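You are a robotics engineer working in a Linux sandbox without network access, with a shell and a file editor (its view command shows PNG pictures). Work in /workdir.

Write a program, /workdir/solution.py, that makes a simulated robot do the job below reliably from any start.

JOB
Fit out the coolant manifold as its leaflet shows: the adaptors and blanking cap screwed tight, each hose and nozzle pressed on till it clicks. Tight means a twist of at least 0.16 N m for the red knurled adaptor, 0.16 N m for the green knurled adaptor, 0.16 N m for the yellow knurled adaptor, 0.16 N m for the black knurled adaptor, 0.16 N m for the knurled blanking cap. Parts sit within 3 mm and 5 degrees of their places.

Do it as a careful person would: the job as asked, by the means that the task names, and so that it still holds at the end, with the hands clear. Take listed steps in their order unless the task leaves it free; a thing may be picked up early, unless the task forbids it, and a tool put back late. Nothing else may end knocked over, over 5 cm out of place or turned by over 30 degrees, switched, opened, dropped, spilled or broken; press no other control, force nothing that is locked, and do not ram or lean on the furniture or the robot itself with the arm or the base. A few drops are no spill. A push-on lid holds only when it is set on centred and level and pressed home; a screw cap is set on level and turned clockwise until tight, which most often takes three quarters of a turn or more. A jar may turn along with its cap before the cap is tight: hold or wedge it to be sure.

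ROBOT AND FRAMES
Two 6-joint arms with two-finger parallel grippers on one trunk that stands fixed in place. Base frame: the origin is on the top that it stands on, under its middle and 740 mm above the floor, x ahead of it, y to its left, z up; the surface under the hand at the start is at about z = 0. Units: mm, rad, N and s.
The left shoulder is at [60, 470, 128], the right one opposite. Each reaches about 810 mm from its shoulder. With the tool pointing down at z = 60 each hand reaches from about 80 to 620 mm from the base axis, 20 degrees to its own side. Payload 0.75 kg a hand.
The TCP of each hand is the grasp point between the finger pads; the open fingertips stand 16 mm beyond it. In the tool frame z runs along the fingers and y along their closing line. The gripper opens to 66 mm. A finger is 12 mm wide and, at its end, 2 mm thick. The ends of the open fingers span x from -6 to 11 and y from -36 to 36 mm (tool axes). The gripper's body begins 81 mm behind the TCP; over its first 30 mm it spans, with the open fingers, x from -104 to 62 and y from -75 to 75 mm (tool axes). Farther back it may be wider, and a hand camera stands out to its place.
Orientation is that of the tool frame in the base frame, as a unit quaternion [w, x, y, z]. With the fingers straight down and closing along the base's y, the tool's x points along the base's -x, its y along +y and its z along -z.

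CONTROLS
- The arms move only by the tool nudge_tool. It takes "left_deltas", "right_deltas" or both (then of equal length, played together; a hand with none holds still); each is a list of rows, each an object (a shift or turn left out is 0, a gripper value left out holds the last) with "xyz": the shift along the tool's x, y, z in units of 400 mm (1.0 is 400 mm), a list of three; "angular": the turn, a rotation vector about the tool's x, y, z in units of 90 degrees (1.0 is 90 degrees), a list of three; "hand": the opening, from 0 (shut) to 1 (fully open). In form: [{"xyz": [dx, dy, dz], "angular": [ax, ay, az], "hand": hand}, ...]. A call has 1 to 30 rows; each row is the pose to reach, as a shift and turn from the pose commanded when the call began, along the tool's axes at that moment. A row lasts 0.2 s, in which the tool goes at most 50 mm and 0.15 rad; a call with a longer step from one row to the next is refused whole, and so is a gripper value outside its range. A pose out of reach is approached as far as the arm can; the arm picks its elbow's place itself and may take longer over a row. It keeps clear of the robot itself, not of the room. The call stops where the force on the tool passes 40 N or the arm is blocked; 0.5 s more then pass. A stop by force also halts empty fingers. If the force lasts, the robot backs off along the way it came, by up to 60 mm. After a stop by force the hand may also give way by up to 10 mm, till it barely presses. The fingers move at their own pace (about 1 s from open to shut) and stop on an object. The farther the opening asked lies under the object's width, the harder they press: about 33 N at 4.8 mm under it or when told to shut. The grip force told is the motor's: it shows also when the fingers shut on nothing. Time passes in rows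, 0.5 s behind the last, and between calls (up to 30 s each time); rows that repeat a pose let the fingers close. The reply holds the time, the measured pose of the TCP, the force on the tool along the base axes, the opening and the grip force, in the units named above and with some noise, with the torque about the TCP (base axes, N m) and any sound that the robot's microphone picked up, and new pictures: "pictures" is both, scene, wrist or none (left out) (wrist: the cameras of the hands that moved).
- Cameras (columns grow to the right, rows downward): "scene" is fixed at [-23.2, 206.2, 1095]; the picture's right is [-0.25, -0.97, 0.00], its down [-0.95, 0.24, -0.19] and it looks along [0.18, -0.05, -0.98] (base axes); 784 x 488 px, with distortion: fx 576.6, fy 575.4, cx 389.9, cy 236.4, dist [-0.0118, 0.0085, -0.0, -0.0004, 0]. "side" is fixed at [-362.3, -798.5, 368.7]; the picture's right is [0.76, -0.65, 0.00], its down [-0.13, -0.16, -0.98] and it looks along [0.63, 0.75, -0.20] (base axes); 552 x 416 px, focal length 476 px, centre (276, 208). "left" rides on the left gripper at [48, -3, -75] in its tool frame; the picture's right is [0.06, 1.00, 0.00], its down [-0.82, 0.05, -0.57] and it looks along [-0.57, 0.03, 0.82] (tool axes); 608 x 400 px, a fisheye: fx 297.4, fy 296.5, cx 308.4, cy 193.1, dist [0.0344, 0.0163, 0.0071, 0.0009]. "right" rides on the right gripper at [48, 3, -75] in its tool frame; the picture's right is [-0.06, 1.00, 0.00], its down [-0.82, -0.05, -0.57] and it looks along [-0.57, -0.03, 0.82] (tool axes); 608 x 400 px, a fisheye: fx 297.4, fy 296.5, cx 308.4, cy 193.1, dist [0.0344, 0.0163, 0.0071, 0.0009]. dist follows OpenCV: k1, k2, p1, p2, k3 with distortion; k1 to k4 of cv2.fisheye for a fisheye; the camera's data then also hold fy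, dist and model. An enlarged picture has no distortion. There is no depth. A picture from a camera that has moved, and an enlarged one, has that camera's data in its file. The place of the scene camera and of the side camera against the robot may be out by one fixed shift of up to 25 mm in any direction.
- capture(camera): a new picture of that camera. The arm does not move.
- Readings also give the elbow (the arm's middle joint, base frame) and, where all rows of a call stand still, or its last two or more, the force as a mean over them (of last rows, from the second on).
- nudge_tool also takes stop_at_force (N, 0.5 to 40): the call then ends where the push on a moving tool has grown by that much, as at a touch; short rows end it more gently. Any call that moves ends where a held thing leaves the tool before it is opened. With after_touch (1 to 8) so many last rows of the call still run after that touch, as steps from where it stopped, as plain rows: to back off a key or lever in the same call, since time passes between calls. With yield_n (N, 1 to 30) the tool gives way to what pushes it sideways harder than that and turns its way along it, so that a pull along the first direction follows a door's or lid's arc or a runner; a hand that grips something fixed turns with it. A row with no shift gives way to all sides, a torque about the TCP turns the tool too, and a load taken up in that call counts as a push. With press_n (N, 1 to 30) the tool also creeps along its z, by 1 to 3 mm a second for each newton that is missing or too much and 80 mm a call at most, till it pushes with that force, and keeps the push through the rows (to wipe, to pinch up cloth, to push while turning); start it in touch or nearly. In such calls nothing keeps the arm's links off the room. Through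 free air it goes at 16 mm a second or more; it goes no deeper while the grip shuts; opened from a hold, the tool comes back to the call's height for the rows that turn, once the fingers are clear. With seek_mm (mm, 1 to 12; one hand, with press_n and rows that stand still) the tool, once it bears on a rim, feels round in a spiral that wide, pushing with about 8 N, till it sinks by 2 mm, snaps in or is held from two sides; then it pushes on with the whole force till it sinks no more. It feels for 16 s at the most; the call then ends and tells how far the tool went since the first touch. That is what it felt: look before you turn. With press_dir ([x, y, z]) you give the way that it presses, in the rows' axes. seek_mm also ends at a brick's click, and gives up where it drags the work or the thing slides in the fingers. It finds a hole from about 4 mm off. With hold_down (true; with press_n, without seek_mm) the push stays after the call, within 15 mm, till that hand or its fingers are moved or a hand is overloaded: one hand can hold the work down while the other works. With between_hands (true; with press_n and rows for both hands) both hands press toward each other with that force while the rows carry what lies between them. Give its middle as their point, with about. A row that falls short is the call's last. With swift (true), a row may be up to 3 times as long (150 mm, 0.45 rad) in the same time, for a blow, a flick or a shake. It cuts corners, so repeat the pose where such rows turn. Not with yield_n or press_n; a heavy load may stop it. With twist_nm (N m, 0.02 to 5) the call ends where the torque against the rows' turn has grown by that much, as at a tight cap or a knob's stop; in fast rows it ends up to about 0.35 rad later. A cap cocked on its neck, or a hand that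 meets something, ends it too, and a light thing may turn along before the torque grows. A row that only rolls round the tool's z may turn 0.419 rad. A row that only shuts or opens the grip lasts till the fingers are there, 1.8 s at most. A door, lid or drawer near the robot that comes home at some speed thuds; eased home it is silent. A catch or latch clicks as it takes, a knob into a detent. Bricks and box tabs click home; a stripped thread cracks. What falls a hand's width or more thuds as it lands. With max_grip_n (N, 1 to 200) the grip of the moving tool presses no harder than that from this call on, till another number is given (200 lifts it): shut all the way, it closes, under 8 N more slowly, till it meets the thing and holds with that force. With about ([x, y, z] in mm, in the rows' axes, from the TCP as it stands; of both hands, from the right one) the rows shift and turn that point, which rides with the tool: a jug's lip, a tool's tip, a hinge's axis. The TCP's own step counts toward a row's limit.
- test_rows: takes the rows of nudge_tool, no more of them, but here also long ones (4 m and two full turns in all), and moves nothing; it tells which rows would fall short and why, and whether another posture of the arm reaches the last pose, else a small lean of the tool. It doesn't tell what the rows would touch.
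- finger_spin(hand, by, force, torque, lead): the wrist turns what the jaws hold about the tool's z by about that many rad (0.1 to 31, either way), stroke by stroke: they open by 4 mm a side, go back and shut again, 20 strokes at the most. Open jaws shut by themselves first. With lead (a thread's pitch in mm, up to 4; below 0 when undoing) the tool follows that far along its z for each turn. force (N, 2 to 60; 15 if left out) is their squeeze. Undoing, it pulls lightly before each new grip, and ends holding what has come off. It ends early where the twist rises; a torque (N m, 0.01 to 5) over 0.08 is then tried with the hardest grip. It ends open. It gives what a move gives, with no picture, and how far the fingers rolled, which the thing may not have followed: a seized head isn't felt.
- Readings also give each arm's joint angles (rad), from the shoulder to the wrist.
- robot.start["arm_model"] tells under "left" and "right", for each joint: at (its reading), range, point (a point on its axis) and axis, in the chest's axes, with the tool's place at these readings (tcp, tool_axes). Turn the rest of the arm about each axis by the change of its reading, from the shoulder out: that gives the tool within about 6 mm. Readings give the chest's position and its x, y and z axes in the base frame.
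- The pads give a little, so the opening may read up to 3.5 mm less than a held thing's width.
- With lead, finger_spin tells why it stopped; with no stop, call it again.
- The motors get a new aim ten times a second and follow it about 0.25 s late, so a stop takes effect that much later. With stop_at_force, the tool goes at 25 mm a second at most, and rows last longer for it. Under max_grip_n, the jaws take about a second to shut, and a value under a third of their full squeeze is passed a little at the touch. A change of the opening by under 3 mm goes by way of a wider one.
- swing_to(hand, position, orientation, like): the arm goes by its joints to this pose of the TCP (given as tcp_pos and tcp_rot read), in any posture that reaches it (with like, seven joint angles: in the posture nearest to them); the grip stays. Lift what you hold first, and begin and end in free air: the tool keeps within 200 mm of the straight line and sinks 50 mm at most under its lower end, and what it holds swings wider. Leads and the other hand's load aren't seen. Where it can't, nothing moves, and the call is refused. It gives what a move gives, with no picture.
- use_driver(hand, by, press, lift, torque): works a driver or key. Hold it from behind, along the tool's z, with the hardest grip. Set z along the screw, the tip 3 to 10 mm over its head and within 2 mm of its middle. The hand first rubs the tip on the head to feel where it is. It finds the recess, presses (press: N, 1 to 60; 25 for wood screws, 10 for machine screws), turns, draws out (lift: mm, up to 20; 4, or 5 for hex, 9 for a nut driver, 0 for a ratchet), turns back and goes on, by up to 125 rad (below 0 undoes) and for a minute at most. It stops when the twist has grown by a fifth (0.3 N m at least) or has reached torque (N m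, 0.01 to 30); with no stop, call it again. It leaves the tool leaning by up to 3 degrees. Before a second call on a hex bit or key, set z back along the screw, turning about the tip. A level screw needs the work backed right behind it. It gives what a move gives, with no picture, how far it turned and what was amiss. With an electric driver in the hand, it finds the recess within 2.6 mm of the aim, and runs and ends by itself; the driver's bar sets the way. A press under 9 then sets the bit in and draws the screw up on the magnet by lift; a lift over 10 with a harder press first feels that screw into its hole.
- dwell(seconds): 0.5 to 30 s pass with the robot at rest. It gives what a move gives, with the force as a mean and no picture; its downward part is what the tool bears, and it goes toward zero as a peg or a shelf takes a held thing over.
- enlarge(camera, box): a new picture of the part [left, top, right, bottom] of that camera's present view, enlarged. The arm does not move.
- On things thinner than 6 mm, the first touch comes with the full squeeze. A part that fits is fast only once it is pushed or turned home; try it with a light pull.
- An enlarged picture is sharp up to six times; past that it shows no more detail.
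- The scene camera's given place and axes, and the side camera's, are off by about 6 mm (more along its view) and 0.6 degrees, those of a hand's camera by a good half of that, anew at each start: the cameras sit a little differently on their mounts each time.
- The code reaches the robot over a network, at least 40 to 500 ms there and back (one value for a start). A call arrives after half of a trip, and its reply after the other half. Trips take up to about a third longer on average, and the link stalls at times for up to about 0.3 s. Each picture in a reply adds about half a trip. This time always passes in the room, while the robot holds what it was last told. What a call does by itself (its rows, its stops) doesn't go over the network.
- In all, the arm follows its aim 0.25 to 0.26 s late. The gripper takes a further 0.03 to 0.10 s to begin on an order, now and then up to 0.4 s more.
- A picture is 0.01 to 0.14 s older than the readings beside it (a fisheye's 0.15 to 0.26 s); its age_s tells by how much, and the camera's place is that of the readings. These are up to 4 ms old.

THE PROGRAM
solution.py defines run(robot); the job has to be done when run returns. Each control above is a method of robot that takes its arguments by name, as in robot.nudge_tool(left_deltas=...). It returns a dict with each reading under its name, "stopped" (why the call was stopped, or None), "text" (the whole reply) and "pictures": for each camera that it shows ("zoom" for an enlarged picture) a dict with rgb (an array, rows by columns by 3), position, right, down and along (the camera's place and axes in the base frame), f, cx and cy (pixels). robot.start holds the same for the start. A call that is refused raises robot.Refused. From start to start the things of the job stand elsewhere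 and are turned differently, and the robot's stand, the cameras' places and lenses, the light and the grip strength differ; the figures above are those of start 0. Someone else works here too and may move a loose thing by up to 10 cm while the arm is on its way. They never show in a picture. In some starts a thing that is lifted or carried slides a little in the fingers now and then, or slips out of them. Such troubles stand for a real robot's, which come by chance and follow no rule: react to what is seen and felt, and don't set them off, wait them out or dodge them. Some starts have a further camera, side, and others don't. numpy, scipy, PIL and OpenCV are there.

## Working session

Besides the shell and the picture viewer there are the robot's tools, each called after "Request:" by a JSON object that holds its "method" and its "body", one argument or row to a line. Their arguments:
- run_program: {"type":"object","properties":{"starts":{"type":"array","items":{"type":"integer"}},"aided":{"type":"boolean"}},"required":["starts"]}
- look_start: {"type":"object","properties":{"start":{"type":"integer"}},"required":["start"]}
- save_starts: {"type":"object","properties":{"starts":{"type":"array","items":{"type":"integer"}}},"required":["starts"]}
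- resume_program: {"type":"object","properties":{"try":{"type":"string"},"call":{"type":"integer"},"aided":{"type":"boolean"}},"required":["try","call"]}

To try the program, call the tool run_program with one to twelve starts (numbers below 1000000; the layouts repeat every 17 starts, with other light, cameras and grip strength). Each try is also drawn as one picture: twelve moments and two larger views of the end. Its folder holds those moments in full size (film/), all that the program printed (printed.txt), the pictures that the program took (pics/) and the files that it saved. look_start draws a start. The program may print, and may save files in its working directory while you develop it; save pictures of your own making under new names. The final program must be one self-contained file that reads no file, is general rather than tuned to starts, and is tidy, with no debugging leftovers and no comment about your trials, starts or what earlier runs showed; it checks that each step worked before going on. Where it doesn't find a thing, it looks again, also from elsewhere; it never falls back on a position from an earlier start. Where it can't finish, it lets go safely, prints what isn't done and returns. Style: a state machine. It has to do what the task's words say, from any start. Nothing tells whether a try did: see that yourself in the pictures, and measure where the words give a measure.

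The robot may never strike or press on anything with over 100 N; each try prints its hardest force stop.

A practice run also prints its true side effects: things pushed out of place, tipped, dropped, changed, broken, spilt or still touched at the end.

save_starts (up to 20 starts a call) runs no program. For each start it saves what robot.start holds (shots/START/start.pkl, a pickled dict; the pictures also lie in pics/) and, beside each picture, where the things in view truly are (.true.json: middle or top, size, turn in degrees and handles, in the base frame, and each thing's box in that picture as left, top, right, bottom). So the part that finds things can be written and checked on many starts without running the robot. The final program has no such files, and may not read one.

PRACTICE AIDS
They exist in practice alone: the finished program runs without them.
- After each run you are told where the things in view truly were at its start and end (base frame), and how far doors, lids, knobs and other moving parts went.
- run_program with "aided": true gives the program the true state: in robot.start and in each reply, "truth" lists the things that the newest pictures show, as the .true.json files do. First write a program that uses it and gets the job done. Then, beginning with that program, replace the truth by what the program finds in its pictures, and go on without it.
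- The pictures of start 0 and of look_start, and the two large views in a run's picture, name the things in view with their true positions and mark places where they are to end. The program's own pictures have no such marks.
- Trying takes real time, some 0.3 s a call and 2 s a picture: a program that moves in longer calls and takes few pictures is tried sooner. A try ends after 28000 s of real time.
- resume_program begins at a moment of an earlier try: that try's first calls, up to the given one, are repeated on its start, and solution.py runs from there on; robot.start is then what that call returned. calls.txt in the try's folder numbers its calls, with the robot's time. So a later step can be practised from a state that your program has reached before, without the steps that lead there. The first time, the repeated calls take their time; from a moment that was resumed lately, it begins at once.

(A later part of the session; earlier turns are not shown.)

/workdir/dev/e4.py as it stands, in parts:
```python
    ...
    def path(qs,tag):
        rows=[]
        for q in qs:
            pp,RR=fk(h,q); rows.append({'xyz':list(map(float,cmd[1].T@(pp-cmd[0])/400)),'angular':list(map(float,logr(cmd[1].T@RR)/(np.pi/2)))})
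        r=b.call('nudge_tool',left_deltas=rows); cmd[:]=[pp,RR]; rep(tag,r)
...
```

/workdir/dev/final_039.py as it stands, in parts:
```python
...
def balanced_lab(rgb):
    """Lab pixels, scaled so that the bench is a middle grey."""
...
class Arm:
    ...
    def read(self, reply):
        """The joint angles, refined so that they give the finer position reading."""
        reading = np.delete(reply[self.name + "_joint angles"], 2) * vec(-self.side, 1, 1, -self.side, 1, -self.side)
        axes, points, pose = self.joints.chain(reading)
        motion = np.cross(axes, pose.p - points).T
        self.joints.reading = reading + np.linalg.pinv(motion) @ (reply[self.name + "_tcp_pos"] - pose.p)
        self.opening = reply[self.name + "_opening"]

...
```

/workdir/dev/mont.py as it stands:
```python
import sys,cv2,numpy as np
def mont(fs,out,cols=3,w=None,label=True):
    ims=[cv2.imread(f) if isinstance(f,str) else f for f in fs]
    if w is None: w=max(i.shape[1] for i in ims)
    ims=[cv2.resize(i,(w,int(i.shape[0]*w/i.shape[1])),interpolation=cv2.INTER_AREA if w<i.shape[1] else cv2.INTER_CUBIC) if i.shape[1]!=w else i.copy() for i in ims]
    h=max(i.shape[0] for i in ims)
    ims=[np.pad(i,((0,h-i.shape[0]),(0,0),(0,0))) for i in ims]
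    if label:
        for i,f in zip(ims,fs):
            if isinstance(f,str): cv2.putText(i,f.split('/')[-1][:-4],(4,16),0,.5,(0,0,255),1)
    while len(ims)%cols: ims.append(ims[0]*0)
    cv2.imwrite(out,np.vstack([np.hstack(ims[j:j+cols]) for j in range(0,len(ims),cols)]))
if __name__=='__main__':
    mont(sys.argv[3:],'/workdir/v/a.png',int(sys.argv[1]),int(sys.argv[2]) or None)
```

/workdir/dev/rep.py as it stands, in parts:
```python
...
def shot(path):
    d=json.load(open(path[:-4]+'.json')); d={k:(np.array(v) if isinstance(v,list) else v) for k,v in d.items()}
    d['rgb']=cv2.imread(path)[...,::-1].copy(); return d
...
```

Request:
{"method": "run_program", "body": {
  "starts": [68,69,70,71,72,73,74,75,76,77]
}}

```text
start 68: the program ran to its end; ended at 1340 s after 884 calls; force stops 0; side effects: none; picture: runs/039_start68/film.png
truly, at the start (base frame, mm): red knurled adaptor middle [390.0, 36.0, 16.0], turned -17.0 degrees; longest hose middle [355.0, -122.0, 60.0], turned -84.0 degrees; cone nozzle middle [147.0, 130.0, 18.0], turned -60.0 degrees; green knurled adaptor middle [91.0, -11.0, 16.0], turned 137.0 degrees; medium hose middle [98.0, -179.0, 30.0], turned -158.0 degrees; needle nozzle middle [353.0, 103.0, 25.0], turned -22.0 degrees; yellow knurled adaptor middle [299.0, 389.0, 16.0], turned -40.0 degrees; short hose middle [346.0, 185.0, 22.0], turned -151.0 degrees; flare nozzle middle [68.0, 105.0, 18.0], turned 118.0 degrees; black knurled adaptor middle [139.0, 54.0, 16.0], turned 32.0 degrees; long hose middle [310.0, 119.0, 39.0], turned -96.0 degrees; stub nozzle middle [251.0, -263.0, 12.0], turned -170.0 degrees; knurled blanking cap middle [90.0, 309.0, 9.0], turned 55.0 degrees; wheel arbor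 middle [355.0, -335.0, 104.0], turned -90.0 degrees; knurled nut middle [355.0, -415.0, 20.0], turned -90.0 degrees; wheel pack leaflet middle [529.0, -560.0, 133.0], turned -90.0 degrees
truly, at the end (base frame, mm): red knurled adaptor middle [235.0, 178.0, 58.0], turned 13.0 degrees; longest hose middle [235.0, 178.0, 113.0], turned -84.0 degrees; cone nozzle middle [235.0, 178.0, 171.0], turned 22.0 degrees; green knurled adaptor middle [235.0, 124.0, 58.0], turned 126.0 degrees; medium hose middle [235.0, 124.0, 95.0], turned -127.0 degrees; needle nozzle middle [235.0, 124.0, 143.0], turned -35.0 degrees; yellow knurled adaptor middle [235.0, 16.0, 58.0], turned -69.0 degrees; short hose middle [235.0, 16.0, 87.0], turned 177.0 degrees; flare nozzle middle [235.0, 16.0, 118.0], turned 116.0 degrees; black knurled adaptor middle [235.0, -38.0, 58.0], turned 31.0 degrees; long hose middle [235.0, -38.0, 104.0], turned -171.0 degrees; stub nozzle middle [235.0, -38.0, 147.0], turned -180.0 degrees; knurled blanking cap middle [235.0, 70.0, 51.0], turned 88.0 degrees; wheel arbor middle [355.0, -335.0, 104.0], turned -90.0 degrees; brass bush middle [275.0, -415.0, 26.0], turned -90.0 degrees; blue spacer middle [190.0, -415.0, 20.0], turned -90.0 degrees
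approach, blanking cap: the blanking cap isn't where it was

start 69: the program ran to its end; ended at 1635 s after 939 calls; force stops 0; side effects: none; picture: runs/039_start69/film.png
truly, at the start (base frame, mm): red knurled adaptor middle [400.0, 58.0, 16.0], turned 116.0 degrees; longest hose middle [483.0, -158.0, 60.0], turned -87.0 degrees; cone nozzle middle [477.0, -34.0, 18.0], turned -128.0 degrees; green knurled adaptor middle [510.0, 317.0, 16.0], turned -80.0 degrees; medium hose middle [247.0, -4.0, 30.0], turned -37.0 degrees; needle nozzle middle [354.0, -290.0, 25.0], turned -144.0 degrees; yellow knurled adaptor middle [504.0, 29.0, 16.0], turned -85.0 degrees; short hose middle [297.0, -191.0, 34.0], turned 125.0 degrees; flare nozzle middle [447.0, 55.0, 18.0], turned 11.0 degrees; black knurled adaptor middle [241.0, 149.0, 16.0], turned 175.0 degrees; long hose middle [421.0, -92.0, 10.0], turned -178.0 degrees; stub nozzle middle [275.0, -297.0, 12.0], turned 34.0 degrees; knurled blanking cap middle [168.0, 248.0, 9.0], turned 67.0 degrees; brass bush middle [375.0, -465.0, 26.0], turned -90.0 degrees; narrow grinding wheel middle [370.0, -765.0, 28.0], turned -90.0 degrees; knurled nut middle [455.0, -465.0, 20.0], turned -90.0 degrees
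truly, at the end (base frame, mm): red knurled adaptor middle [335.0, 128.0, 58.0], turned 50.0 degrees; longest hose middle [335.0, 128.0, 113.0], turned -76.0 degrees; cone nozzle middle [335.0, 128.0, 171.0], turned -2.0 degrees; green knurled adaptor middle [335.0, 74.0, 58.0], turned -162.0 degrees; medium hose middle [335.0, 74.0, 95.0], turned -31.0 degrees; needle nozzle middle [335.0, 74.0, 143.0], turned 60.0 degrees; yellow knurled adaptor middle [335.0, -34.0, 58.0], turned -102.0 degrees; short hose middle [335.0, -34.0, 87.0], turned 129.0 degrees; flare nozzle middle [335.0, -34.0, 118.0], turned 1.0 degrees; black knurled adaptor middle [335.0, -88.0, 58.0], turned 19.0 degrees; long hose middle [335.0, -88.0, 104.0], turned 168.0 degrees; stub nozzle middle [335.0, -88.0, 147.0], turned 47.0 degrees; knurled blanking cap middle [335.0, 20.0, 51.0], turned 71.0 degrees; blue spacer middle [290.0, -465.0, 20.0], turned -90.0 degrees; red spacer middle [290.0, -385.0, 21.0], turned -90.0 degrees; brass bush middle [375.0, -465.0, 26.0], turned -90.0 degrees

start 70: the program ran to its end; ended at 1321 s after 945 calls; force stops 0; side effects: none; picture: runs/039_start70/film.png
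truly, at the start (base frame, mm): red knurled adaptor middle [334.0, 344.0, 16.0], turned -76.0 degrees; longest hose middle [452.0, -210.0, 60.0], turned -94.0 degrees; cone nozzle middle [251.0, -72.0, 18.0], turned 135.0 degrees; green knurled adaptor middle [458.0, 35.0, 16.0], turned -23.0 degrees; medium hose middle [177.0, -225.0, 30.0], turned -131.0 degrees; needle nozzle middle [475.0, -282.0, 37.0], turned 143.0 degrees; yellow knurled adaptor middle [266.0, 112.0, 16.0], turned -97.0 degrees; short hose middle [270.0, -119.0, 22.0], turned -50.0 degrees; flare nozzle middle [488.0, 98.0, 18.0], turned -127.0 degrees; black knurled adaptor middle [180.0, -67.0, 16.0], turned -166.0 degrees; long hose middle [507.0, -93.0, 39.0], turned 161.0 degrees; stub nozzle middle [371.0, -16.0, 12.0], turned -19.0 degrees; knurled blanking cap middle [298.0, 237.0, 21.0], turned -96.0 degrees; fittings board middle [346.0, 235.0, 9.0], turned -86.0 degrees; hose board middle [360.0, -234.0, 10.0], turned -94.0 degrees; coolant header leaflet middle [629.0, 20.0, 133.0], turned -90.0 degrees
truly, at the end (base frame, mm): red knurled adaptor middle [335.0, 128.0, 58.0], turned -108.0 degrees; longest hose middle [335.0, 128.0, 113.0], turned -13.0 degrees; cone nozzle middle [335.0, 128.0, 171.0], turned -118.0 degrees; green knurled adaptor middle [335.0, 74.0, 58.0], turned -41.0 degrees; medium hose middle [335.0, 74.0, 95.0], turned 16.0 degrees; needle nozzle middle [335.0, 74.0, 143.0], turned -159.0 degrees; yellow knurled adaptor middle [335.0, -34.0, 58.0], turned -100.0 degrees; short hose middle [335.0, -34.0, 87.0], turned -10.0 degrees; flare nozzle middle [335.0, -34.0, 118.0], turned -150.0 degrees; black knurled adaptor middle [335.0, -88.0, 58.0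], turned 163.0 degrees; long hose middle [335.0, -88.0, 104.0], turned -178.0 degrees; stub nozzle middle [335.0, -88.0, 147.0], turned -153.0 degrees; knurled blanking cap middle [335.0, 20.0, 51.0], turned -75.0 degrees; blue spacer middle [290.0, -465.0, 20.0], turned -90.0 degrees; red spacer middle [290.0, -385.0, 21.0], turned -90.0 degrees; brass bush middle [375.0, -465.0, 26.0], turned -90.0 degrees

start 71: the program ran to its end; ended at 1259 s after 852 calls; force stops 0; side effects: none; picture: runs/039_start71/film.png
truly, at the start (base frame, mm): red knurled adaptor middle [469.0, 50.0, 16.0], turned -74.0 degrees; longest hose middle [460.0, -147.0, 60.0], turned -82.0 degrees; cone nozzle middle [421.0, -65.0, 18.0], turned 126.0 degrees; green knurled adaptor middle [398.0, 366.0, 16.0], turned -35.0 degrees; medium hose middle [275.0, -282.0, 30.0], turned 103.0 degrees; needle nozzle middle [203.0, -141.0, 25.0], turned -142.0 degrees; yellow knurled adaptor middle [214.0, 335.0, 16.0], turned 36.0 degrees; short hose middle [535.0, -248.0, 22.0], turned -35.0 degrees; flare nozzle middle [191.0, -199.0, 18.0], turned -112.0 degrees; black knurled adaptor middle [165.0, -30.0, 16.0], turned -137.0 degrees; long hose middle [465.0, -61.0, 39.0], turned 121.0 degrees; stub nozzle middle [378.0, 57.0, 12.0], turned -67.0 degrees; knurled blanking cap middle [206.0, 178.0, 9.0], turned -18.0 degrees; wheel arbor middle [455.0, -385.0, 104.0], turned -90.0 degrees; brass bush middle [375.0, -465.0, 26.0], turned -90.0 degrees; knurled nut middle [455.0, -465.0, 20.0], turned -90.0 degrees
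truly, at the end (base frame, mm): red knurled adaptor middle [335.0, 128.0, 58.0], turned 58.0 degrees; longest hose middle [335.0, 128.0, 113.0], turned -75.0 degrees; cone nozzle middle [335.0, 128.0, 171.0], turned 66.0 degrees; green knurled adaptor middle [335.0, 74.0, 58.0], turned -68.0 degrees; medium hose middle [335.0, 74.0, 95.0], turned 95.0 degrees; needle nozzle middle [335.0, 74.0, 143.0], turned 110.0 degrees; yellow knurled adaptor middle [335.0, -34.0, 58.0], turned 153.0 degrees; short hose middle [335.0, -34.0, 87.0], turned -64.0 degrees; flare nozzle middle [335.0, -34.0, 118.0], turned -115.0 degrees; black knurled adaptor middle [335.0, -88.0, 58.0], turned -157.0 degrees; long hose middle [335.0, -88.0, 104.0], turned 179.0 degrees; stub nozzle middle [335.0, -88.0, 147.0], turned 11.0 degrees; knurled blanking cap middle [335.0, 20.0, 51.0], turned 45.0 degrees; blue spacer middle [290.0, -465.0, 20.0], turned -90.0 degrees; red spacer middle [290.0, -385.0, 21.0], turned -90.0 degrees; brass bush middle [375.0, -465.0, 26.0], turned -90.0 degrees

start 72: the program ran to its end; ended at 1236 s after 893 calls; force stops 0; side effects: none; picture: runs/039_start72/film.png
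truly, at the start (base frame, mm): red knurled adaptor middle [363.0, 338.0, 28.0], turned -31.0 degrees; longest hose middle [455.0, -158.0, 60.0], turned -90.0 degrees; cone nozzle middle [427.0, -263.0, 18.0], turned -32.0 degrees; green knurled adaptor middle [412.0, 90.0, 16.0], turned 125.0 degrees; medium hose middle [350.0, -180.0, 42.0], turned -103.0 degrees; needle nozzle middle [477.0, 10.0, 25.0], turned -9.0 degrees; yellow knurled adaptor middle [270.0, 120.0, 16.0], turned -92.0 degrees; short hose middle [247.0, -48.0, 22.0], turned 66.0 degrees; flare nozzle middle [176.0, -205.0, 18.0], turned 87.0 degrees; black knurled adaptor middle [260.0, 18.0, 16.0], turned -46.0 degrees; long hose middle [516.0, -224.0, 39.0], turned -102.0 degrees; stub nozzle middle [394.0, -2.0, 12.0], turned 9.0 degrees; knurled blanking cap middle [198.0, 172.0, 9.0], turned -33.0 degrees; brass bush middle [375.0, -465.0, 26.0], turned -90.0 degrees; knurled nut middle [455.0, -465.0, 20.0], turned -90.0 degrees; narrow grinding wheel middle [370.0, -765.0, 28.0], turned -90.0 degrees
truly, at the end (base frame, mm): red knurled adaptor middle [335.0, 128.0, 58.0], turned -51.0 degrees; longest hose middle [335.0, 128.0, 113.0], turned -48.0 degrees; cone nozzle middle [335.0, 128.0, 171.0], turned -40.0 degrees; green knurled adaptor middle [335.0, 74.0, 58.0], turned 119.0 degrees; medium hose middle [335.0, 74.0, 95.0], turned -88.0 degrees; needle nozzle middle [335.0, 74.0, 143.0], turned 109.0 degrees; yellow knurled adaptor middle [335.0, -34.0, 58.0], turned -107.0 degrees; short hose middle [335.0, -34.0, 87.0], turned 63.0 degrees; flare nozzle middle [335.0, -34.0, 118.0], turned 82.0 degrees; black knurled adaptor middle [335.0, -88.0, 58.0], turned -71.0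 degrees; long hose middle [335.0, -88.0, 104.0], turned -112.0 degrees; stub nozzle middle [335.0, -88.0, 147.0], turned 111.0 degrees; knurled blanking cap middle [335.0, 20.0, 51.0], turned -35.0 degrees; blue spacer middle [290.0, -465.0, 20.0], turned -90.0 degrees; red spacer middle [290.0, -385.0, 21.0], turned -90.0 degrees; brass bush middle [375.0, -465.0, 26.0], turned -90.0 degrees
approach, stub nozzle: the stub nozzle isn't where it was

start 73: the program ran to its end; ended at 1520 s after 988 calls; force stops 0; side effects: none; picture: runs/039_start73/film.png
truly, at the start (base frame, mm): red knurled adaptor middle [180.0, -31.0, 16.0], turned 19.0 degrees; longest hose middle [369.0, -126.0, 60.0], turned -87.0 degrees; cone nozzle middle [481.0, -232.0, 18.0], turned -171.0 degrees; green knurled adaptor middle [270.0, 383.0, 16.0], turned -107.0 degrees; medium hose middle [450.0, 9.0, 30.0], turned 29.0 degrees; needle nozzle middle [292.0, 103.0, 25.0], turned -14.0 degrees; yellow knurled adaptor middle [465.0, 133.0, 16.0], turned -59.0 degrees; short hose middle [237.0, 144.0, 22.0], turned 83.0 degrees; flare nozzle middle [414.0, 89.0, 18.0], turned 130.0 degrees; black knurled adaptor middle [225.0, 188.0, 16.0], turned -36.0 degrees; long hose middle [227.0, 55.0, 39.0], turned -53.0 degrees; stub nozzle middle [214.0, -249.0, 11.0], turned 14.0 degrees; knurled blanking cap middle [173.0, 207.0, 9.0], turned 150.0 degrees; brass bush middle [375.0, -415.0, 26.0], turned -90.0 degrees; wheel arbor middle [455.0, -335.0, 104.0], turned -90.0 degrees; knurled nut middle [455.0, -415.0, 20.0], turned -90.0 degrees
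truly, at the end (base frame, mm): red knurled adaptor middle [335.0, 178.0, 58.0], turned 60.0 degrees; longest hose middle [335.0, 178.0, 113.0], turned -85.0 degrees; cone nozzle middle [335.0, 178.0, 171.0], turned -112.0 degrees; green knurled adaptor middle [335.0, 124.0, 58.0], turned -102.0 degrees; medium hose middle [335.0, 124.0, 95.0], turned 21.0 degrees; needle nozzle middle [335.0, 124.0, 143.0], turned -85.0 degrees; yellow knurled adaptor middle [335.0, 16.0, 58.0], turned -77.0 degrees; short hose middle [335.0, 16.0, 87.0], turned 84.0 degrees; flare nozzle middle [335.0, 16.0, 118.0], turned 62.0 degrees; black knurled adaptor middle [335.0, -38.0, 58.0], turned -26.0 degrees; long hose middle [335.0, -38.0, 104.0], turned -58.0 degrees; stub nozzle middle [335.0, -38.0, 147.0], turned 50.0 degrees; knurled blanking cap middle [335.0, 70.0, 51.0], turned 159.0 degrees; blue spacer middle [290.0, -415.0, 20.0], turned -90.0 degrees; brass bush middle [375.0, -415.0, 26.0], turned -90.0 degrees; red spacer middle [290.0, -335.0, 21.0], turned -90.0 degrees

start 74: the program ran to its end; ended at 1678 s after 1073 calls; force stops 0; side effects: none; picture: runs/039_start74/film.png
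truly, at the start (base frame, mm): red knurled adaptor middle [246.0, 184.0, 28.0], turned -59.0 degrees; longest hose middle [419.0, -170.0, 60.0], turned -90.0 degrees; cone nozzle middle [436.0, -99.0, 18.0], turned 34.0 degrees; green knurled adaptor middle [174.0, -25.0, 16.0], turned -50.0 degrees; medium hose middle [279.0, -292.0, 30.0], turned -6.0 degrees; needle nozzle middle [299.0, 51.0, 25.0], turned 142.0 degrees; yellow knurled adaptor middle [460.0, 66.0, 16.0], turned -173.0 degrees; short hose middle [452.0, -38.0, 22.0], turned -99.0 degrees; flare nozzle middle [323.0, -133.0, 27.0], turned 42.0 degrees; black knurled adaptor middle [302.0, 368.0, 16.0], turned 135.0 degrees; long hose middle [498.0, -138.0, 39.0], turned -179.0 degrees; stub nozzle middle [276.0, -7.0, 12.0], turned 108.0 degrees; knurled blanking cap middle [468.0, 6.0, 9.0], turned 24.0 degrees; fittings board middle [302.0, 242.0, 9.0], turned -87.0 degrees; hose board middle [330.0, -200.0, 10.0], turned -90.0 degrees; coolant header leaflet middle [599.0, 153.0, 133.0], turned -89.0 degrees
truly, at the end (base frame, mm): red knurled adaptor middle [335.0, 128.0, 58.0], turned -29.0 degrees; longest hose middle [335.0, 128.0, 113.0], turned -76.0 degrees; cone nozzle middle [335.0, 128.0, 171.0], turned 20.0 degrees; green knurled adaptor middle [335.0, 74.0, 58.0], turned -17.0 degrees; medium hose middle [335.0, 74.0, 95.0], turned 92.0 degrees; needle nozzle middle [335.0, 74.0, 143.0], turned 78.0 degrees; yellow knurled adaptor middle [335.0, -34.0, 58.0], turned 168.0 degrees; short hose middle [335.0, -34.0, 87.0], turned -91.0 degrees; flare nozzle middle [335.0, -34.0, 118.0], turned 2.0 degrees; black knurled adaptor middle [335.0, -88.0, 58.0], turned -105.0 degrees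; long hose middle [335.0, -88.0, 104.0], turned -101.0 degrees; stub nozzle middle [335.0, -88.0, 147.0], turned -115.0 degrees; knurled blanking cap middle [335.0, 20.0, 51.0], turned 20.0 degrees; blue spacer middle [290.0, -465.0, 20.0], turned -90.0 degrees; red spacer middle [290.0, -385.0, 21.0], turned -90.0 degrees; brass bush middle [375.0, -465.0, 26.0], turned -90.0 degrees
snap, medium hose: it didn't click on
carry, medium hose: it has swung in the fingers

start 75: the program ran to its end; ended at 1403 s after 978 calls; force stops 0; side effects: none; picture: runs/039_start75/film.png
truly, at the start (base frame, mm): red knurled adaptor middle [428.0, -50.0, 16.0], turned -91.0 degrees; longest hose middle [425.0, -196.0, 60.0], turned -93.0 degrees; cone nozzle middle [409.0, 17.0, 18.0], turned 8.0 degrees; green knurled adaptor middle [239.0, 324.0, 16.0], turned 122.0 degrees; medium hose middle [434.0, 87.0, 30.0], turned -74.0 degrees; needle nozzle middle [424.0, -98.0, 25.0], turned 14.0 degrees; yellow knurled adaptor middle [296.0, 172.0, 16.0], turned -85.0 degrees; short hose middle [117.0, -248.0, 22.0], turned -117.0 degrees; flare nozzle middle [452.0, -298.0, 18.0], turned -134.0 degrees; black knurled adaptor middle [401.0, 299.0, 28.0], turned 45.0 degrees; long hose middle [367.0, -101.0, 39.0], turned -54.0 degrees; stub nozzle middle [122.0, -60.0, 12.0], turned 36.0 degrees; knurled blanking cap middle [377.0, 359.0, 9.0], turned 31.0 degrees; wheel arbor middle [405.0, -385.0, 104.0], turned -90.0 degrees; knurled nut middle [405.0, -465.0, 20.0], turned -90.0 degrees; brass bush middle [325.0, -465.0, 26.0], turned -90.0 degrees
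truly, at the end (base frame, mm): red knurled adaptor middle [285.0, 128.0, 58.0], turned 97.0 degrees; longest hose middle [285.0, 128.0, 113.0], turned -49.0 degrees; cone nozzle middle [285.0, 128.0, 171.0], turned 128.0 degrees; green knurled adaptor middle [285.0, 74.0, 58.0], turned 156.0 degrees; medium hose middle [285.0, 74.0, 95.0], turned -96.0 degrees; needle nozzle middle [285.0, 74.0, 143.0], turned 35.0 degrees; yellow knurled adaptor middle [285.0, -34.0, 58.0], turned 131.0 degrees; short hose middle [285.0, -34.0, 87.0], turned -129.0 degrees; flare nozzle middle [285.0, -34.0, 118.0], turned -173.0 degrees; black knurled adaptor middle [285.0, -88.0, 58.0], turned 85.0 degrees; long hose middle [285.0, -88.0, 104.0], turned -49.0 degrees; stub nozzle middle [285.0, -88.0, 147.0], turned 24.0 degrees; knurled blanking cap middle [285.0, 20.0, 51.0], turned -25.0 degrees; wheel arbor middle [405.0, -385.0, 104.0], turned -90.0 degrees; brass bush middle [325.0, -465.0, 26.0], turned -90.0 degrees; blue spacer middle [240.0, -465.0, 20.0], turned -90.0 degrees
grasp, longest hose: it can't be made out in the fingers
set_down, longest hose: it didn't stay where it was set down

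start 76: the program ran to its end; ended at 1320 s after 951 calls; force stops 0; side effects: none; picture: runs/039_start76/film.png
truly, at the start (base frame, mm): red knurled adaptor middle [460.0, 287.0, 28.0], turned -162.0 degrees; longest hose middle [336.0, -186.0, 60.0], turned -83.0 degrees; cone nozzle middle [244.0, -106.0, 18.0], turned -117.0 degrees; green knurled adaptor middle [240.0, 66.0, 16.0], turned -35.0 degrees; medium hose middle [181.0, -307.0, 30.0], turned 31.0 degrees; needle nozzle middle [373.0, -23.0, 25.0], turned -102.0 degrees; yellow knurled adaptor middle [162.0, 45.0, 16.0], turned -35.0 degrees; short hose middle [492.0, -33.0, 22.0], turned -139.0 degrees; flare nozzle middle [451.0, 118.0, 18.0], turned -173.0 degrees; black knurled adaptor middle [234.0, 369.0, 16.0], turned 68.0 degrees; long hose middle [374.0, -131.0, 39.0], turned 2.0 degrees; stub nozzle middle [480.0, -291.0, 12.0], turned 162.0 degrees; knurled blanking cap middle [379.0, 142.0, 12.0], turned 43.0 degrees; wheel arbor middle [455.0, -385.0, 104.0], turned -90.0 degrees; brass bush middle [375.0, -465.0, 26.0], turned -90.0 degrees; knurled nut middle [455.0, -465.0, 20.0], turned -90.0 degrees
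truly, at the end (base frame, mm): red knurled adaptor middle [335.0, 128.0, 58.0], turned 169.0 degrees; longest hose middle [335.0, 128.0, 113.0], turned -78.0 degrees; cone nozzle middle [335.0, 128.0, 171.0], turned -96.0 degrees; green knurled adaptor middle [335.0, 74.0, 58.0], turned -21.0 degrees; medium hose middle [335.0, 74.0, 95.0], turned -139.0 degrees; needle nozzle middle [335.0, 74.0, 143.0], turned -24.0 degrees; yellow knurled adaptor middle [335.0, -34.0, 58.0], turned -41.0 degrees; short hose middle [335.0, -34.0, 87.0], turned -130.0 degrees; flare nozzle middle [335.0, -34.0, 118.0], turned -113.0 degrees; black knurled adaptor middle [335.0, -88.0, 58.0], turned -173.0 degrees; long hose middle [335.0, -88.0, 104.0], turned -43.0 degrees; stub nozzle middle [335.0, -88.0, 147.0], turned 175.0 degrees; knurled blanking cap middle [335.0, 20.0, 51.0], turned -72.0 degrees; blue spacer middle [290.0, -465.0, 20.0], turned -90.0 degrees; red spacer middle [290.0, -385.0, 21.0], turned -90.0 degrees; brass bush middle [375.0, -465.0, 26.0], turned -90.0 degrees

start 77: the program ran to its end; ended at 1475 s after 1051 calls; force stops 0; side effects: none; picture: runs/039_start77/film.png
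truly, at the start (base frame, mm): red knurled adaptor middle [334.0, 281.0, 28.0], turned 96.0 degrees; longest hose middle [369.0, -143.0, 60.0], turned -90.0 degrees; cone nozzle middle [247.0, -164.0, 30.0], turned -32.0 degrees; green knurled adaptor middle [442.0, 194.0, 16.0], turned 5.0 degrees; medium hose middle [431.0, -187.0, 10.0], turned 92.0 degrees; needle nozzle middle [370.0, 84.0, 25.0], turned -39.0 degrees; yellow knurled adaptor middle [129.0, 239.0, 16.0], turned 63.0 degrees; short hose middle [292.0, -261.0, 22.0], turned -141.0 degrees; flare nozzle middle [143.0, -156.0, 18.0], turned 153.0 degrees; black knurled adaptor middle [348.0, 4.0, 16.0], turned -67.0 degrees; long hose middle [231.0, -70.0, 39.0], turned -118.0 degrees; stub nozzle middle [98.0, -214.0, 11.0], turned 69.0 degrees; knurled blanking cap middle [226.0, 51.0, 9.0], turned -108.0 degrees; hose board middle [279.0, -173.0, 10.0], turned -90.0 degrees; fittings board middle [325.0, 314.0, 9.0], turned -95.0 degrees; coolant header leaflet middle [576.0, 34.0, 133.0], turned -90.0 degrees
truly, at the end (base frame, mm): red knurled adaptor middle [285.0, 178.0, 58.0], turned 85.0 degrees; longest hose middle [285.0, 178.0, 113.0], turned -77.0 degrees; cone nozzle middle [285.0, 178.0, 171.0], turned 144.0 degrees; green knurled adaptor middle [285.0, 124.0, 58.0], turned 6.0 degrees; medium hose middle [285.0, 124.0, 95.0], turned -73.0 degrees; needle nozzle middle [285.0, 124.0, 143.0], turned -69.0 degrees; yellow knurled adaptor middle [285.0, 16.0, 58.0], turned 76.0 degrees; short hose middle [285.0, 16.0, 87.0], turned -165.0 degrees; flare nozzle middle [285.0, 16.0, 118.0], turned 84.0 degrees; black knurled adaptor middle [285.0, -38.0, 58.0], turned 168.0 degrees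; long hose middle [285.0, -38.0, 104.0], turned -106.0 degrees; stub nozzle middle [285.0, -38.0, 147.0], turned -63.0 degrees; knurled blanking cap middle [285.0, 70.0, 51.0], turned -159.0 degrees; brass bush middle [325.0, -415.0, 26.0], turned -90.0 degrees; blue spacer middle [240.0, -415.0, 20.0], turned -90.0 degrees; wheel arbor middle [405.0, -335.0, 104.0], turned -90.0 degrees
```

```bash
cd /workdir; cat runs/039_start75/printed.txt; python3 - <<'E'
import glob,os,re
for s in (74,75):
    L=open(f'/workdir/runs/039_start{s}/calls.txt').read().splitlines()
    print(s,[l for l in L if 'enlarge' in l][::8])
    print(' '.join(os.path.basename(f)[:-4] for f in sorted(glob.glob(f'/workdir/runs/039_start{s}/pics/*.png'),key=lambda f:int(os.path.basename(f).split('_')[0])) if 'zoom' not in f))
E
```

```text
grasp, longest hose: it can't be made out in the fingers
set_down, longest hose: it didn't stay where it was set down
74 ['4 8.9 s enlarge']
000_scene 000_left 000_right 000_side 004_scene 014_left 017_left 019_left 022_left 026_left 029_left 034_right 037_right 039_right 042_right 046_right 049_right 052_right 060_left 062_left 076_left 078_left 080_left 096_left 101_left 157_left 162_left 165_left 178_left 180_left 185_left 204_left 208_left 262_left 267_left 269_left 282_left 285_left 298_left 301_left 304_left 315_left 317_left 321_left 342_left 348_left 402_left 406_left 408_left 427_left 429_left 432_left 448_left 454_right 509_right 514_right 516_right 529_right 531_right 542_right 548_left 552_left 561_left 564_left 566_left 585_left 592_right 643_right 646_right 649_right 663_right 665_right 670_right 689_right 694_right 697_right 711_right 713_right 715_right 731_right 736_right 738_right 748_right 751_right 754_right 773_right 774_right 777_right 789_right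 792_right 795_right 805_right 808_right 812_right 829_right 834_right 836_right 847_right 849_right 852_right 878_right 881_right 883_right 899_right 901_right 903_right 917_right 924_right 926_right 941_right 948_left 950_left 960_left 962_left 964_left 980_left 984_left 988_left 1002_left 1015_right 1017_right 1026_right 1030_right 1034_right 1049_right 1052_right 1055_right 1069_right 1072_right 1075_right 1084_right 1086_right 1089_right 1108_right 1114_left 1117_left 1131_left
75 ['4 5.0 s enlarge']
000_scene 000_left 000_right 000_side 003_scene 011_left 013_left 016_left 018_left 022_left 025_left 030_right 033_right 035_right 038_right 042_right 045_right 048_right 056_left 060_left 076_left 080_left 084_left 096_left 101_left 150_left 156_left 158_left 171_left 173_left 175_left 195_left 200_left 244_left 249_left 251_left 261_left 263_left 265_left 286_left 290_left 350_left 353_left 355_left 371_left 375_left 377_left 394_left 400_right 433_right 438_left 440_left 449_left 451_left 455_left 472_left 480_right 516_right 520_right 522_right 532_right 534_right 536_right 556_right 561_right 565_right 574_right 576_right 578_right 598_right 604_left 606_left 619_left 621_left 625_left 639_left 646_right 649_right 660_right 661_right 664_right 677_right 682_scene 689_left 691_left 693_left 695_left 698_left 700_left 704_right 706_right 708_right 711_right 714_right 716_right 718_right 723_right 725_right 734_right 737_right 748_right 754_left 757_left 766_left 768_left 771_left 786_left 792_right 794_right 804_right 807_right 809_right 825_right 828_right 830_right 843_right 848_right 850_right 860_right 862_right 865_right 890_right 897_left 901_left 914_left 918_right 920_right 929_right 931_right 934_right 948_right 951_right 954_right 970_right 976_left 978_left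 988_left 990_left 993_left 1013_left 1016_left 1018_left 1033_left
```

View /workdir/runs/039_start75/film.png

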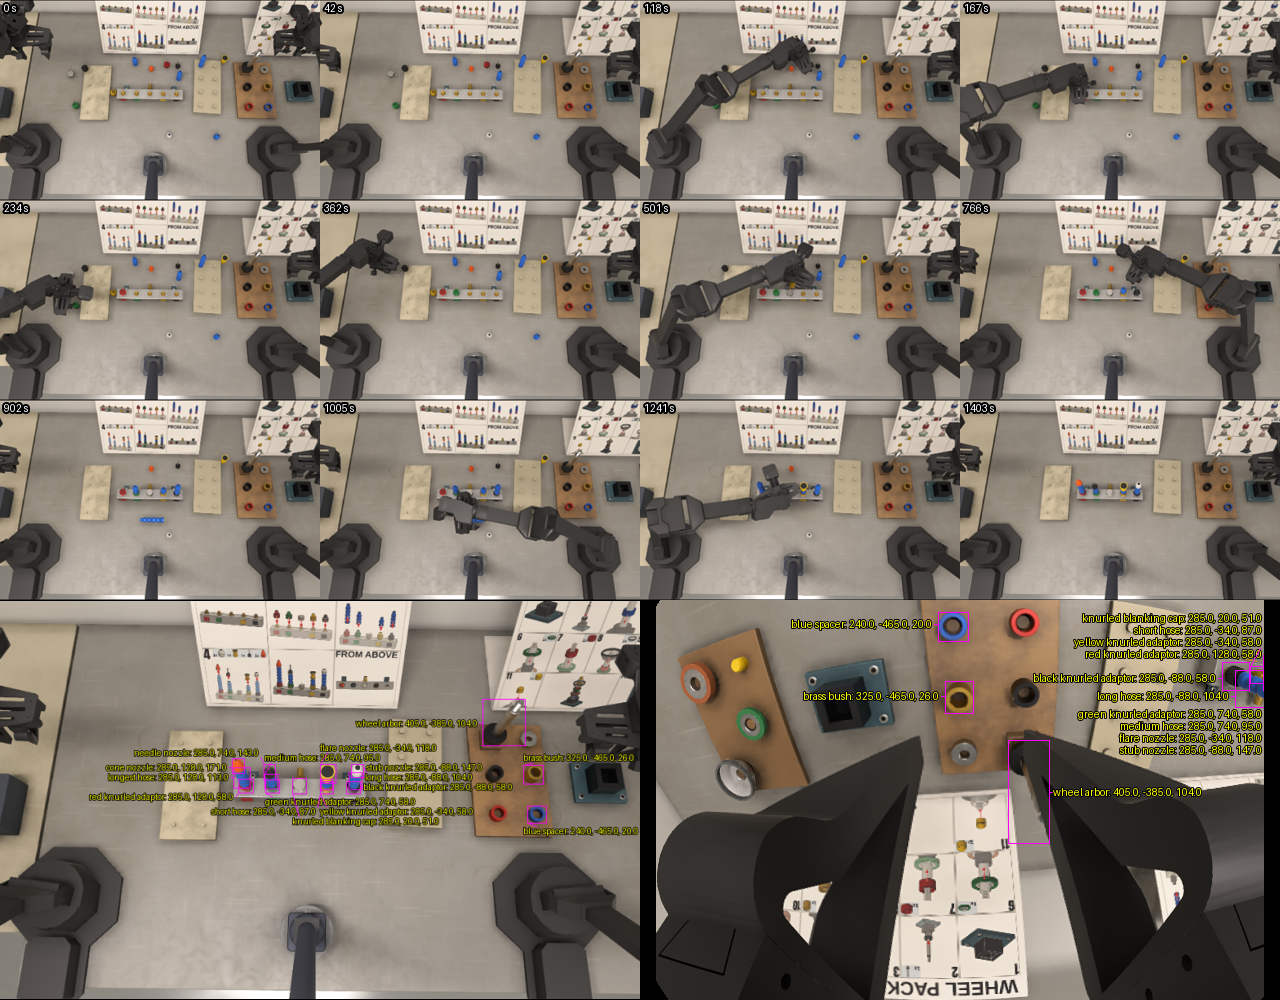

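```bash
cd /workdir; p=runs/039_start75/pics; python3 dev/mont.py 3 520 $p/646_right.png $p/649_right.png $p/660_right.png $p/661_right.png $p/664_right.png $p/677_right.png; cp v/a.png v/b.png; p=runs/039_start74/pics; python3 dev/mont.py 3 520 $p/748_right.png $p/751_right.png $p/754_right.png $p/773_right.png $p/774_right.png $p/777_right.png $p/789_right.png $p/792_right.png $p/795_right.png
```

```text
(no output)
```

View /workdir/v/b.png

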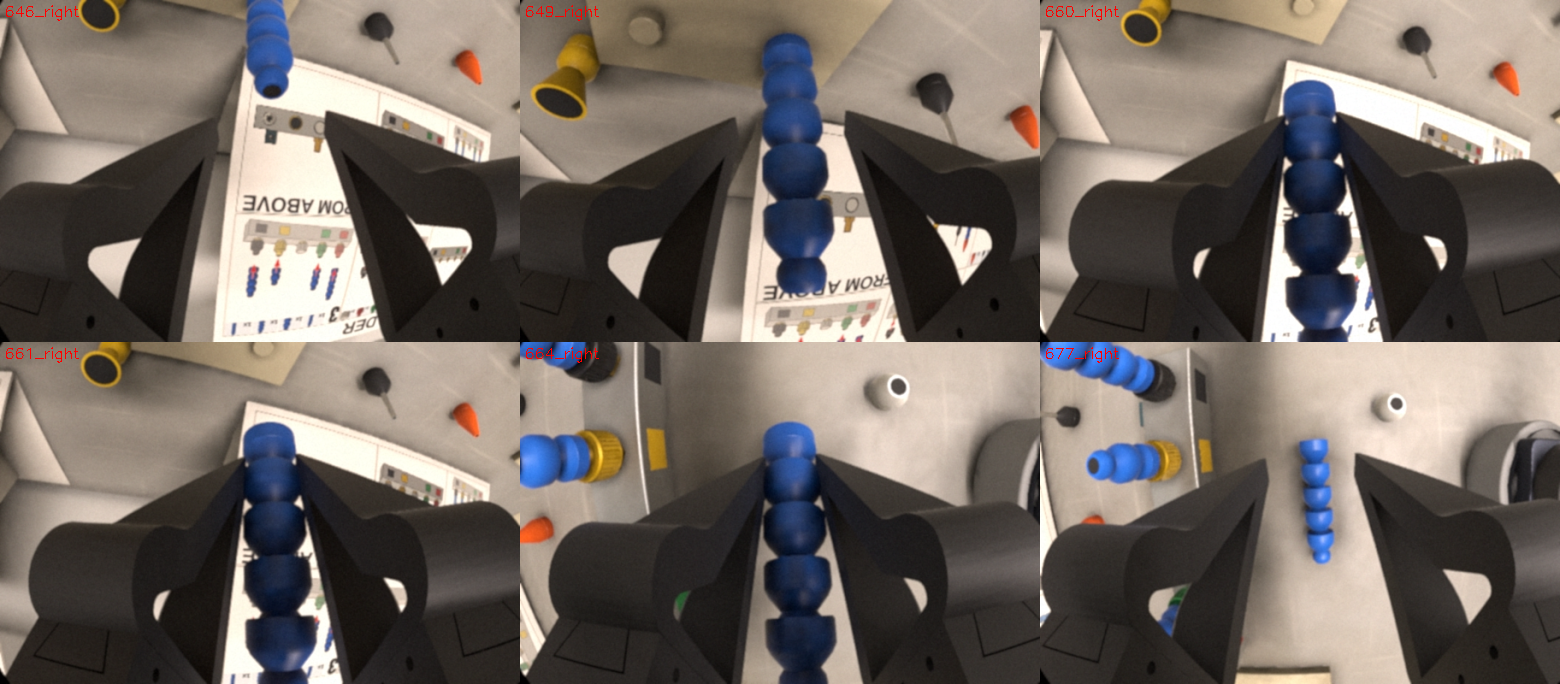

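View /workdir/v/a.png

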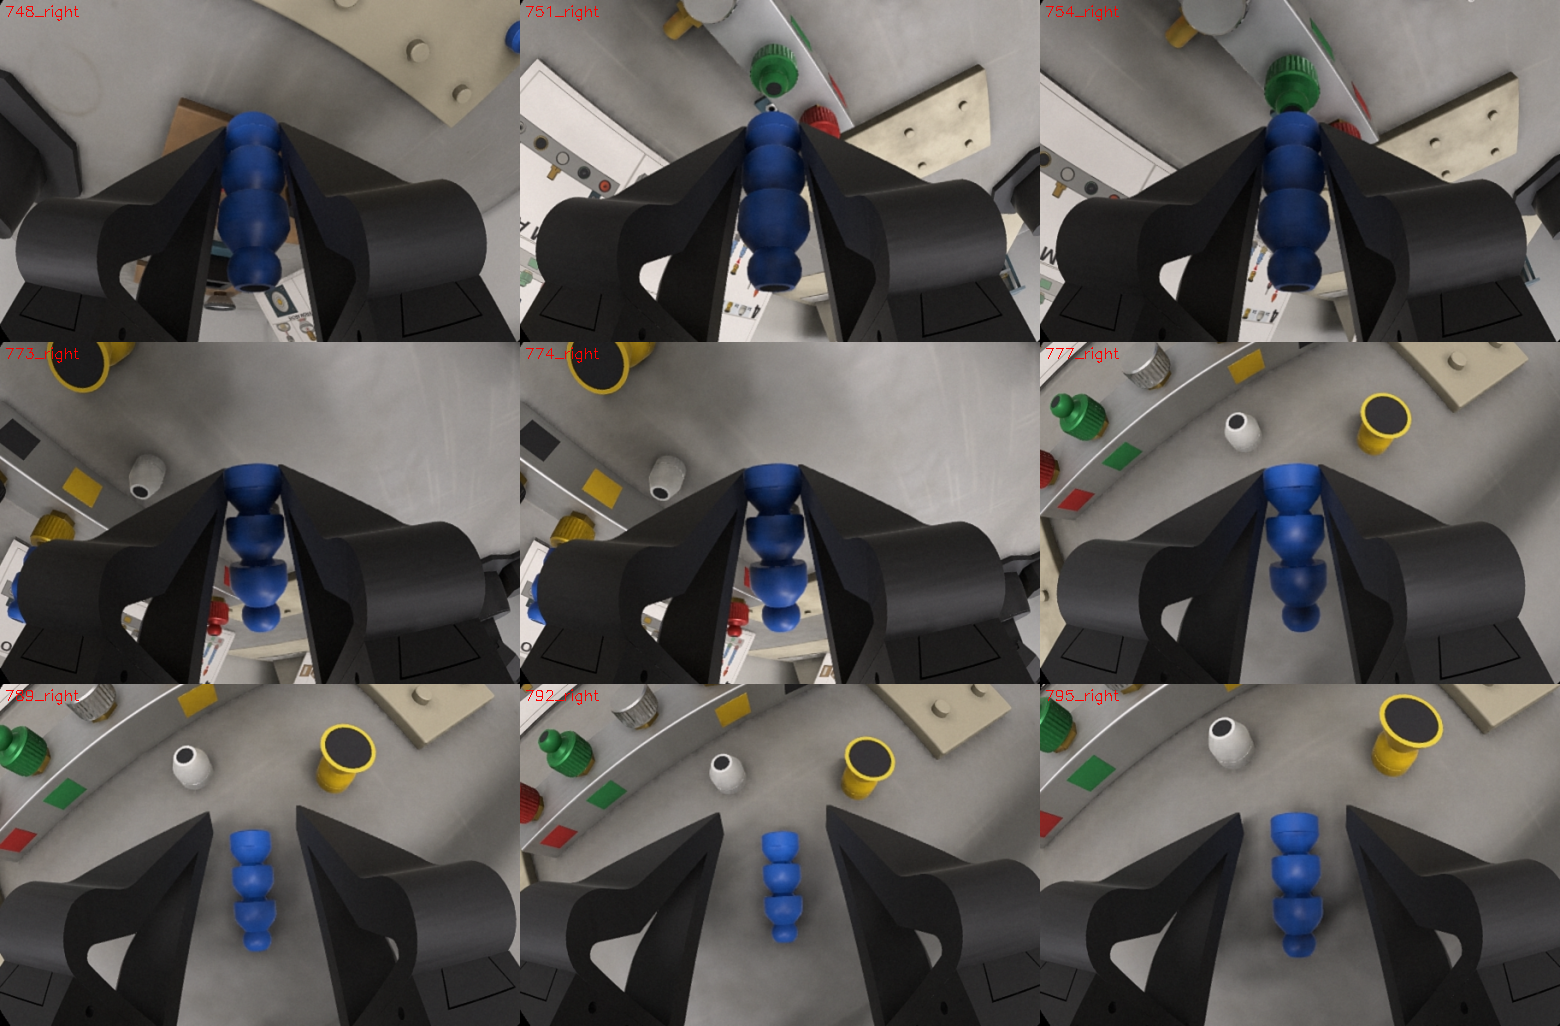

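```bash
cd /workdir; df -h . | tail -1; du -sh runs; cat dev/tight.py; cat dev/pops.py
cat > solution.py <<'E'
import sys; sys.path.insert(0,'/workdir/dev'); import spy, sol
def run(robot):
    spy.run(robot, stop=lambda job,n: job.troubles>=12)
E
python3 - <<'E'
import sys; sys.path.insert(0,'/workdir/dev')
from rep import *
for run,f in (('039_start75','660_right'),('039_start75','664_right'),('039_start74','773_right'),('039_start74','777_right')):
    lab=balanced_lab(shot(f'/workdir/runs/{run}/pics/{f}.png')['rgb'])
    print(f,[lab[r,315].round(0).tolist() for r in (130,160,220,280)], lab[240,350].round(0))
E
```

```text
/dev/vda        252G   14G   68G  17% /
11G	runs
import sys,re
for run in sys.argv[1:]:
    part=None; out=[]
    for l in open(run+'/log.txt'):
        m=re.search(r'\] SCREW (\w+)',l)
        if m: part=m[1]; y0=None; cur=f'{run[-5:]} {part:8s}'
        elif part:
            m=re.search(r'yaw(-?\d+)',l)
            if m and y0 is None: y0=int(m[1])
            elif m: print(cur,'PAST',-((int(m[1])-y0+180)%360-180)); part=None
            elif 'tighten' in l: cur+=' '+re.sub(r'0\.(\d\d)',r'\1',l.split('tighten from')[1].strip()).replace('moved','').replace('True','T').replace('False','F')+';'
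            elif 'TROUBLE' in l: print(cur,l[:80].strip()); part=None
            elif 'reply' in l: cur+=' STOP'
import sys,re
for run in sys.argv[1:]:
    out=''
    for l in open(run+'/log.txt'):
        n=int(re.match(r'\[(\d+)',l)[1]) if l[0]=='[' else 0
        m=re.search(r'plan (\w+) (hose|nozzle) (\w).*lean (-?\d+)',l)
        if m: cur=f'\n  {m[1]:7s} {m[3]} l{m[4]:3s} {"RE" if rep else "  "}'; shown=False
        if '] REPRESS' in l: rep=True
        elif '] CHOOSE' in l: rep=False
        m=re.search(r'\] ([A-Z_]{4,})',l)
        if m: st=m[1]
        if 'heard' in l and ('pop' in l or 'snap' in l):
            if not shown: out+=cur; shown=True
            out+=f" {st[:4]}{n}:{l.split('heard:')[1].strip()}"
        if 'lower' in l and st=='SEAT' and 'shown' in dir() and shown: out+=' '+re.sub(r'\s+',' ',l.split('lower')[1].strip())[:22]+'..'+re.sub(r'\s+',' ',l.strip())[-42:]+f'@{n}'
    print(run,'\n'.join(x for x in out.split('\n') if 'pop' in x or re.match(r'  (cone|needle|flare|stub)',x)))
660_right [[28.0, 7.0, -25.0], [26.0, 10.0, -34.0], [12.0, 6.0, -21.0], [13.0, 6.0, -20.0]] [48.  1. -5.]
664_right [[30.0, 9.0, -31.0], [27.0, 11.0, -37.0], [16.0, 7.0, -24.0], [12.0, 4.0, -18.0]] [28.  1. -2.]
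773_right [[54.0, -0.0, 0.0], [18.0, 9.0, -30.0], [7.0, 5.0, -19.0], [24.0, 11.0, -35.0]] [ 2.  0. -1.]
777_right [[56.0, 0.0, 0.0], [32.0, 16.0, -47.0], [21.0, 13.0, -38.0], [17.0, 7.0, -24.0]] [ 8.  0. -1.]
```

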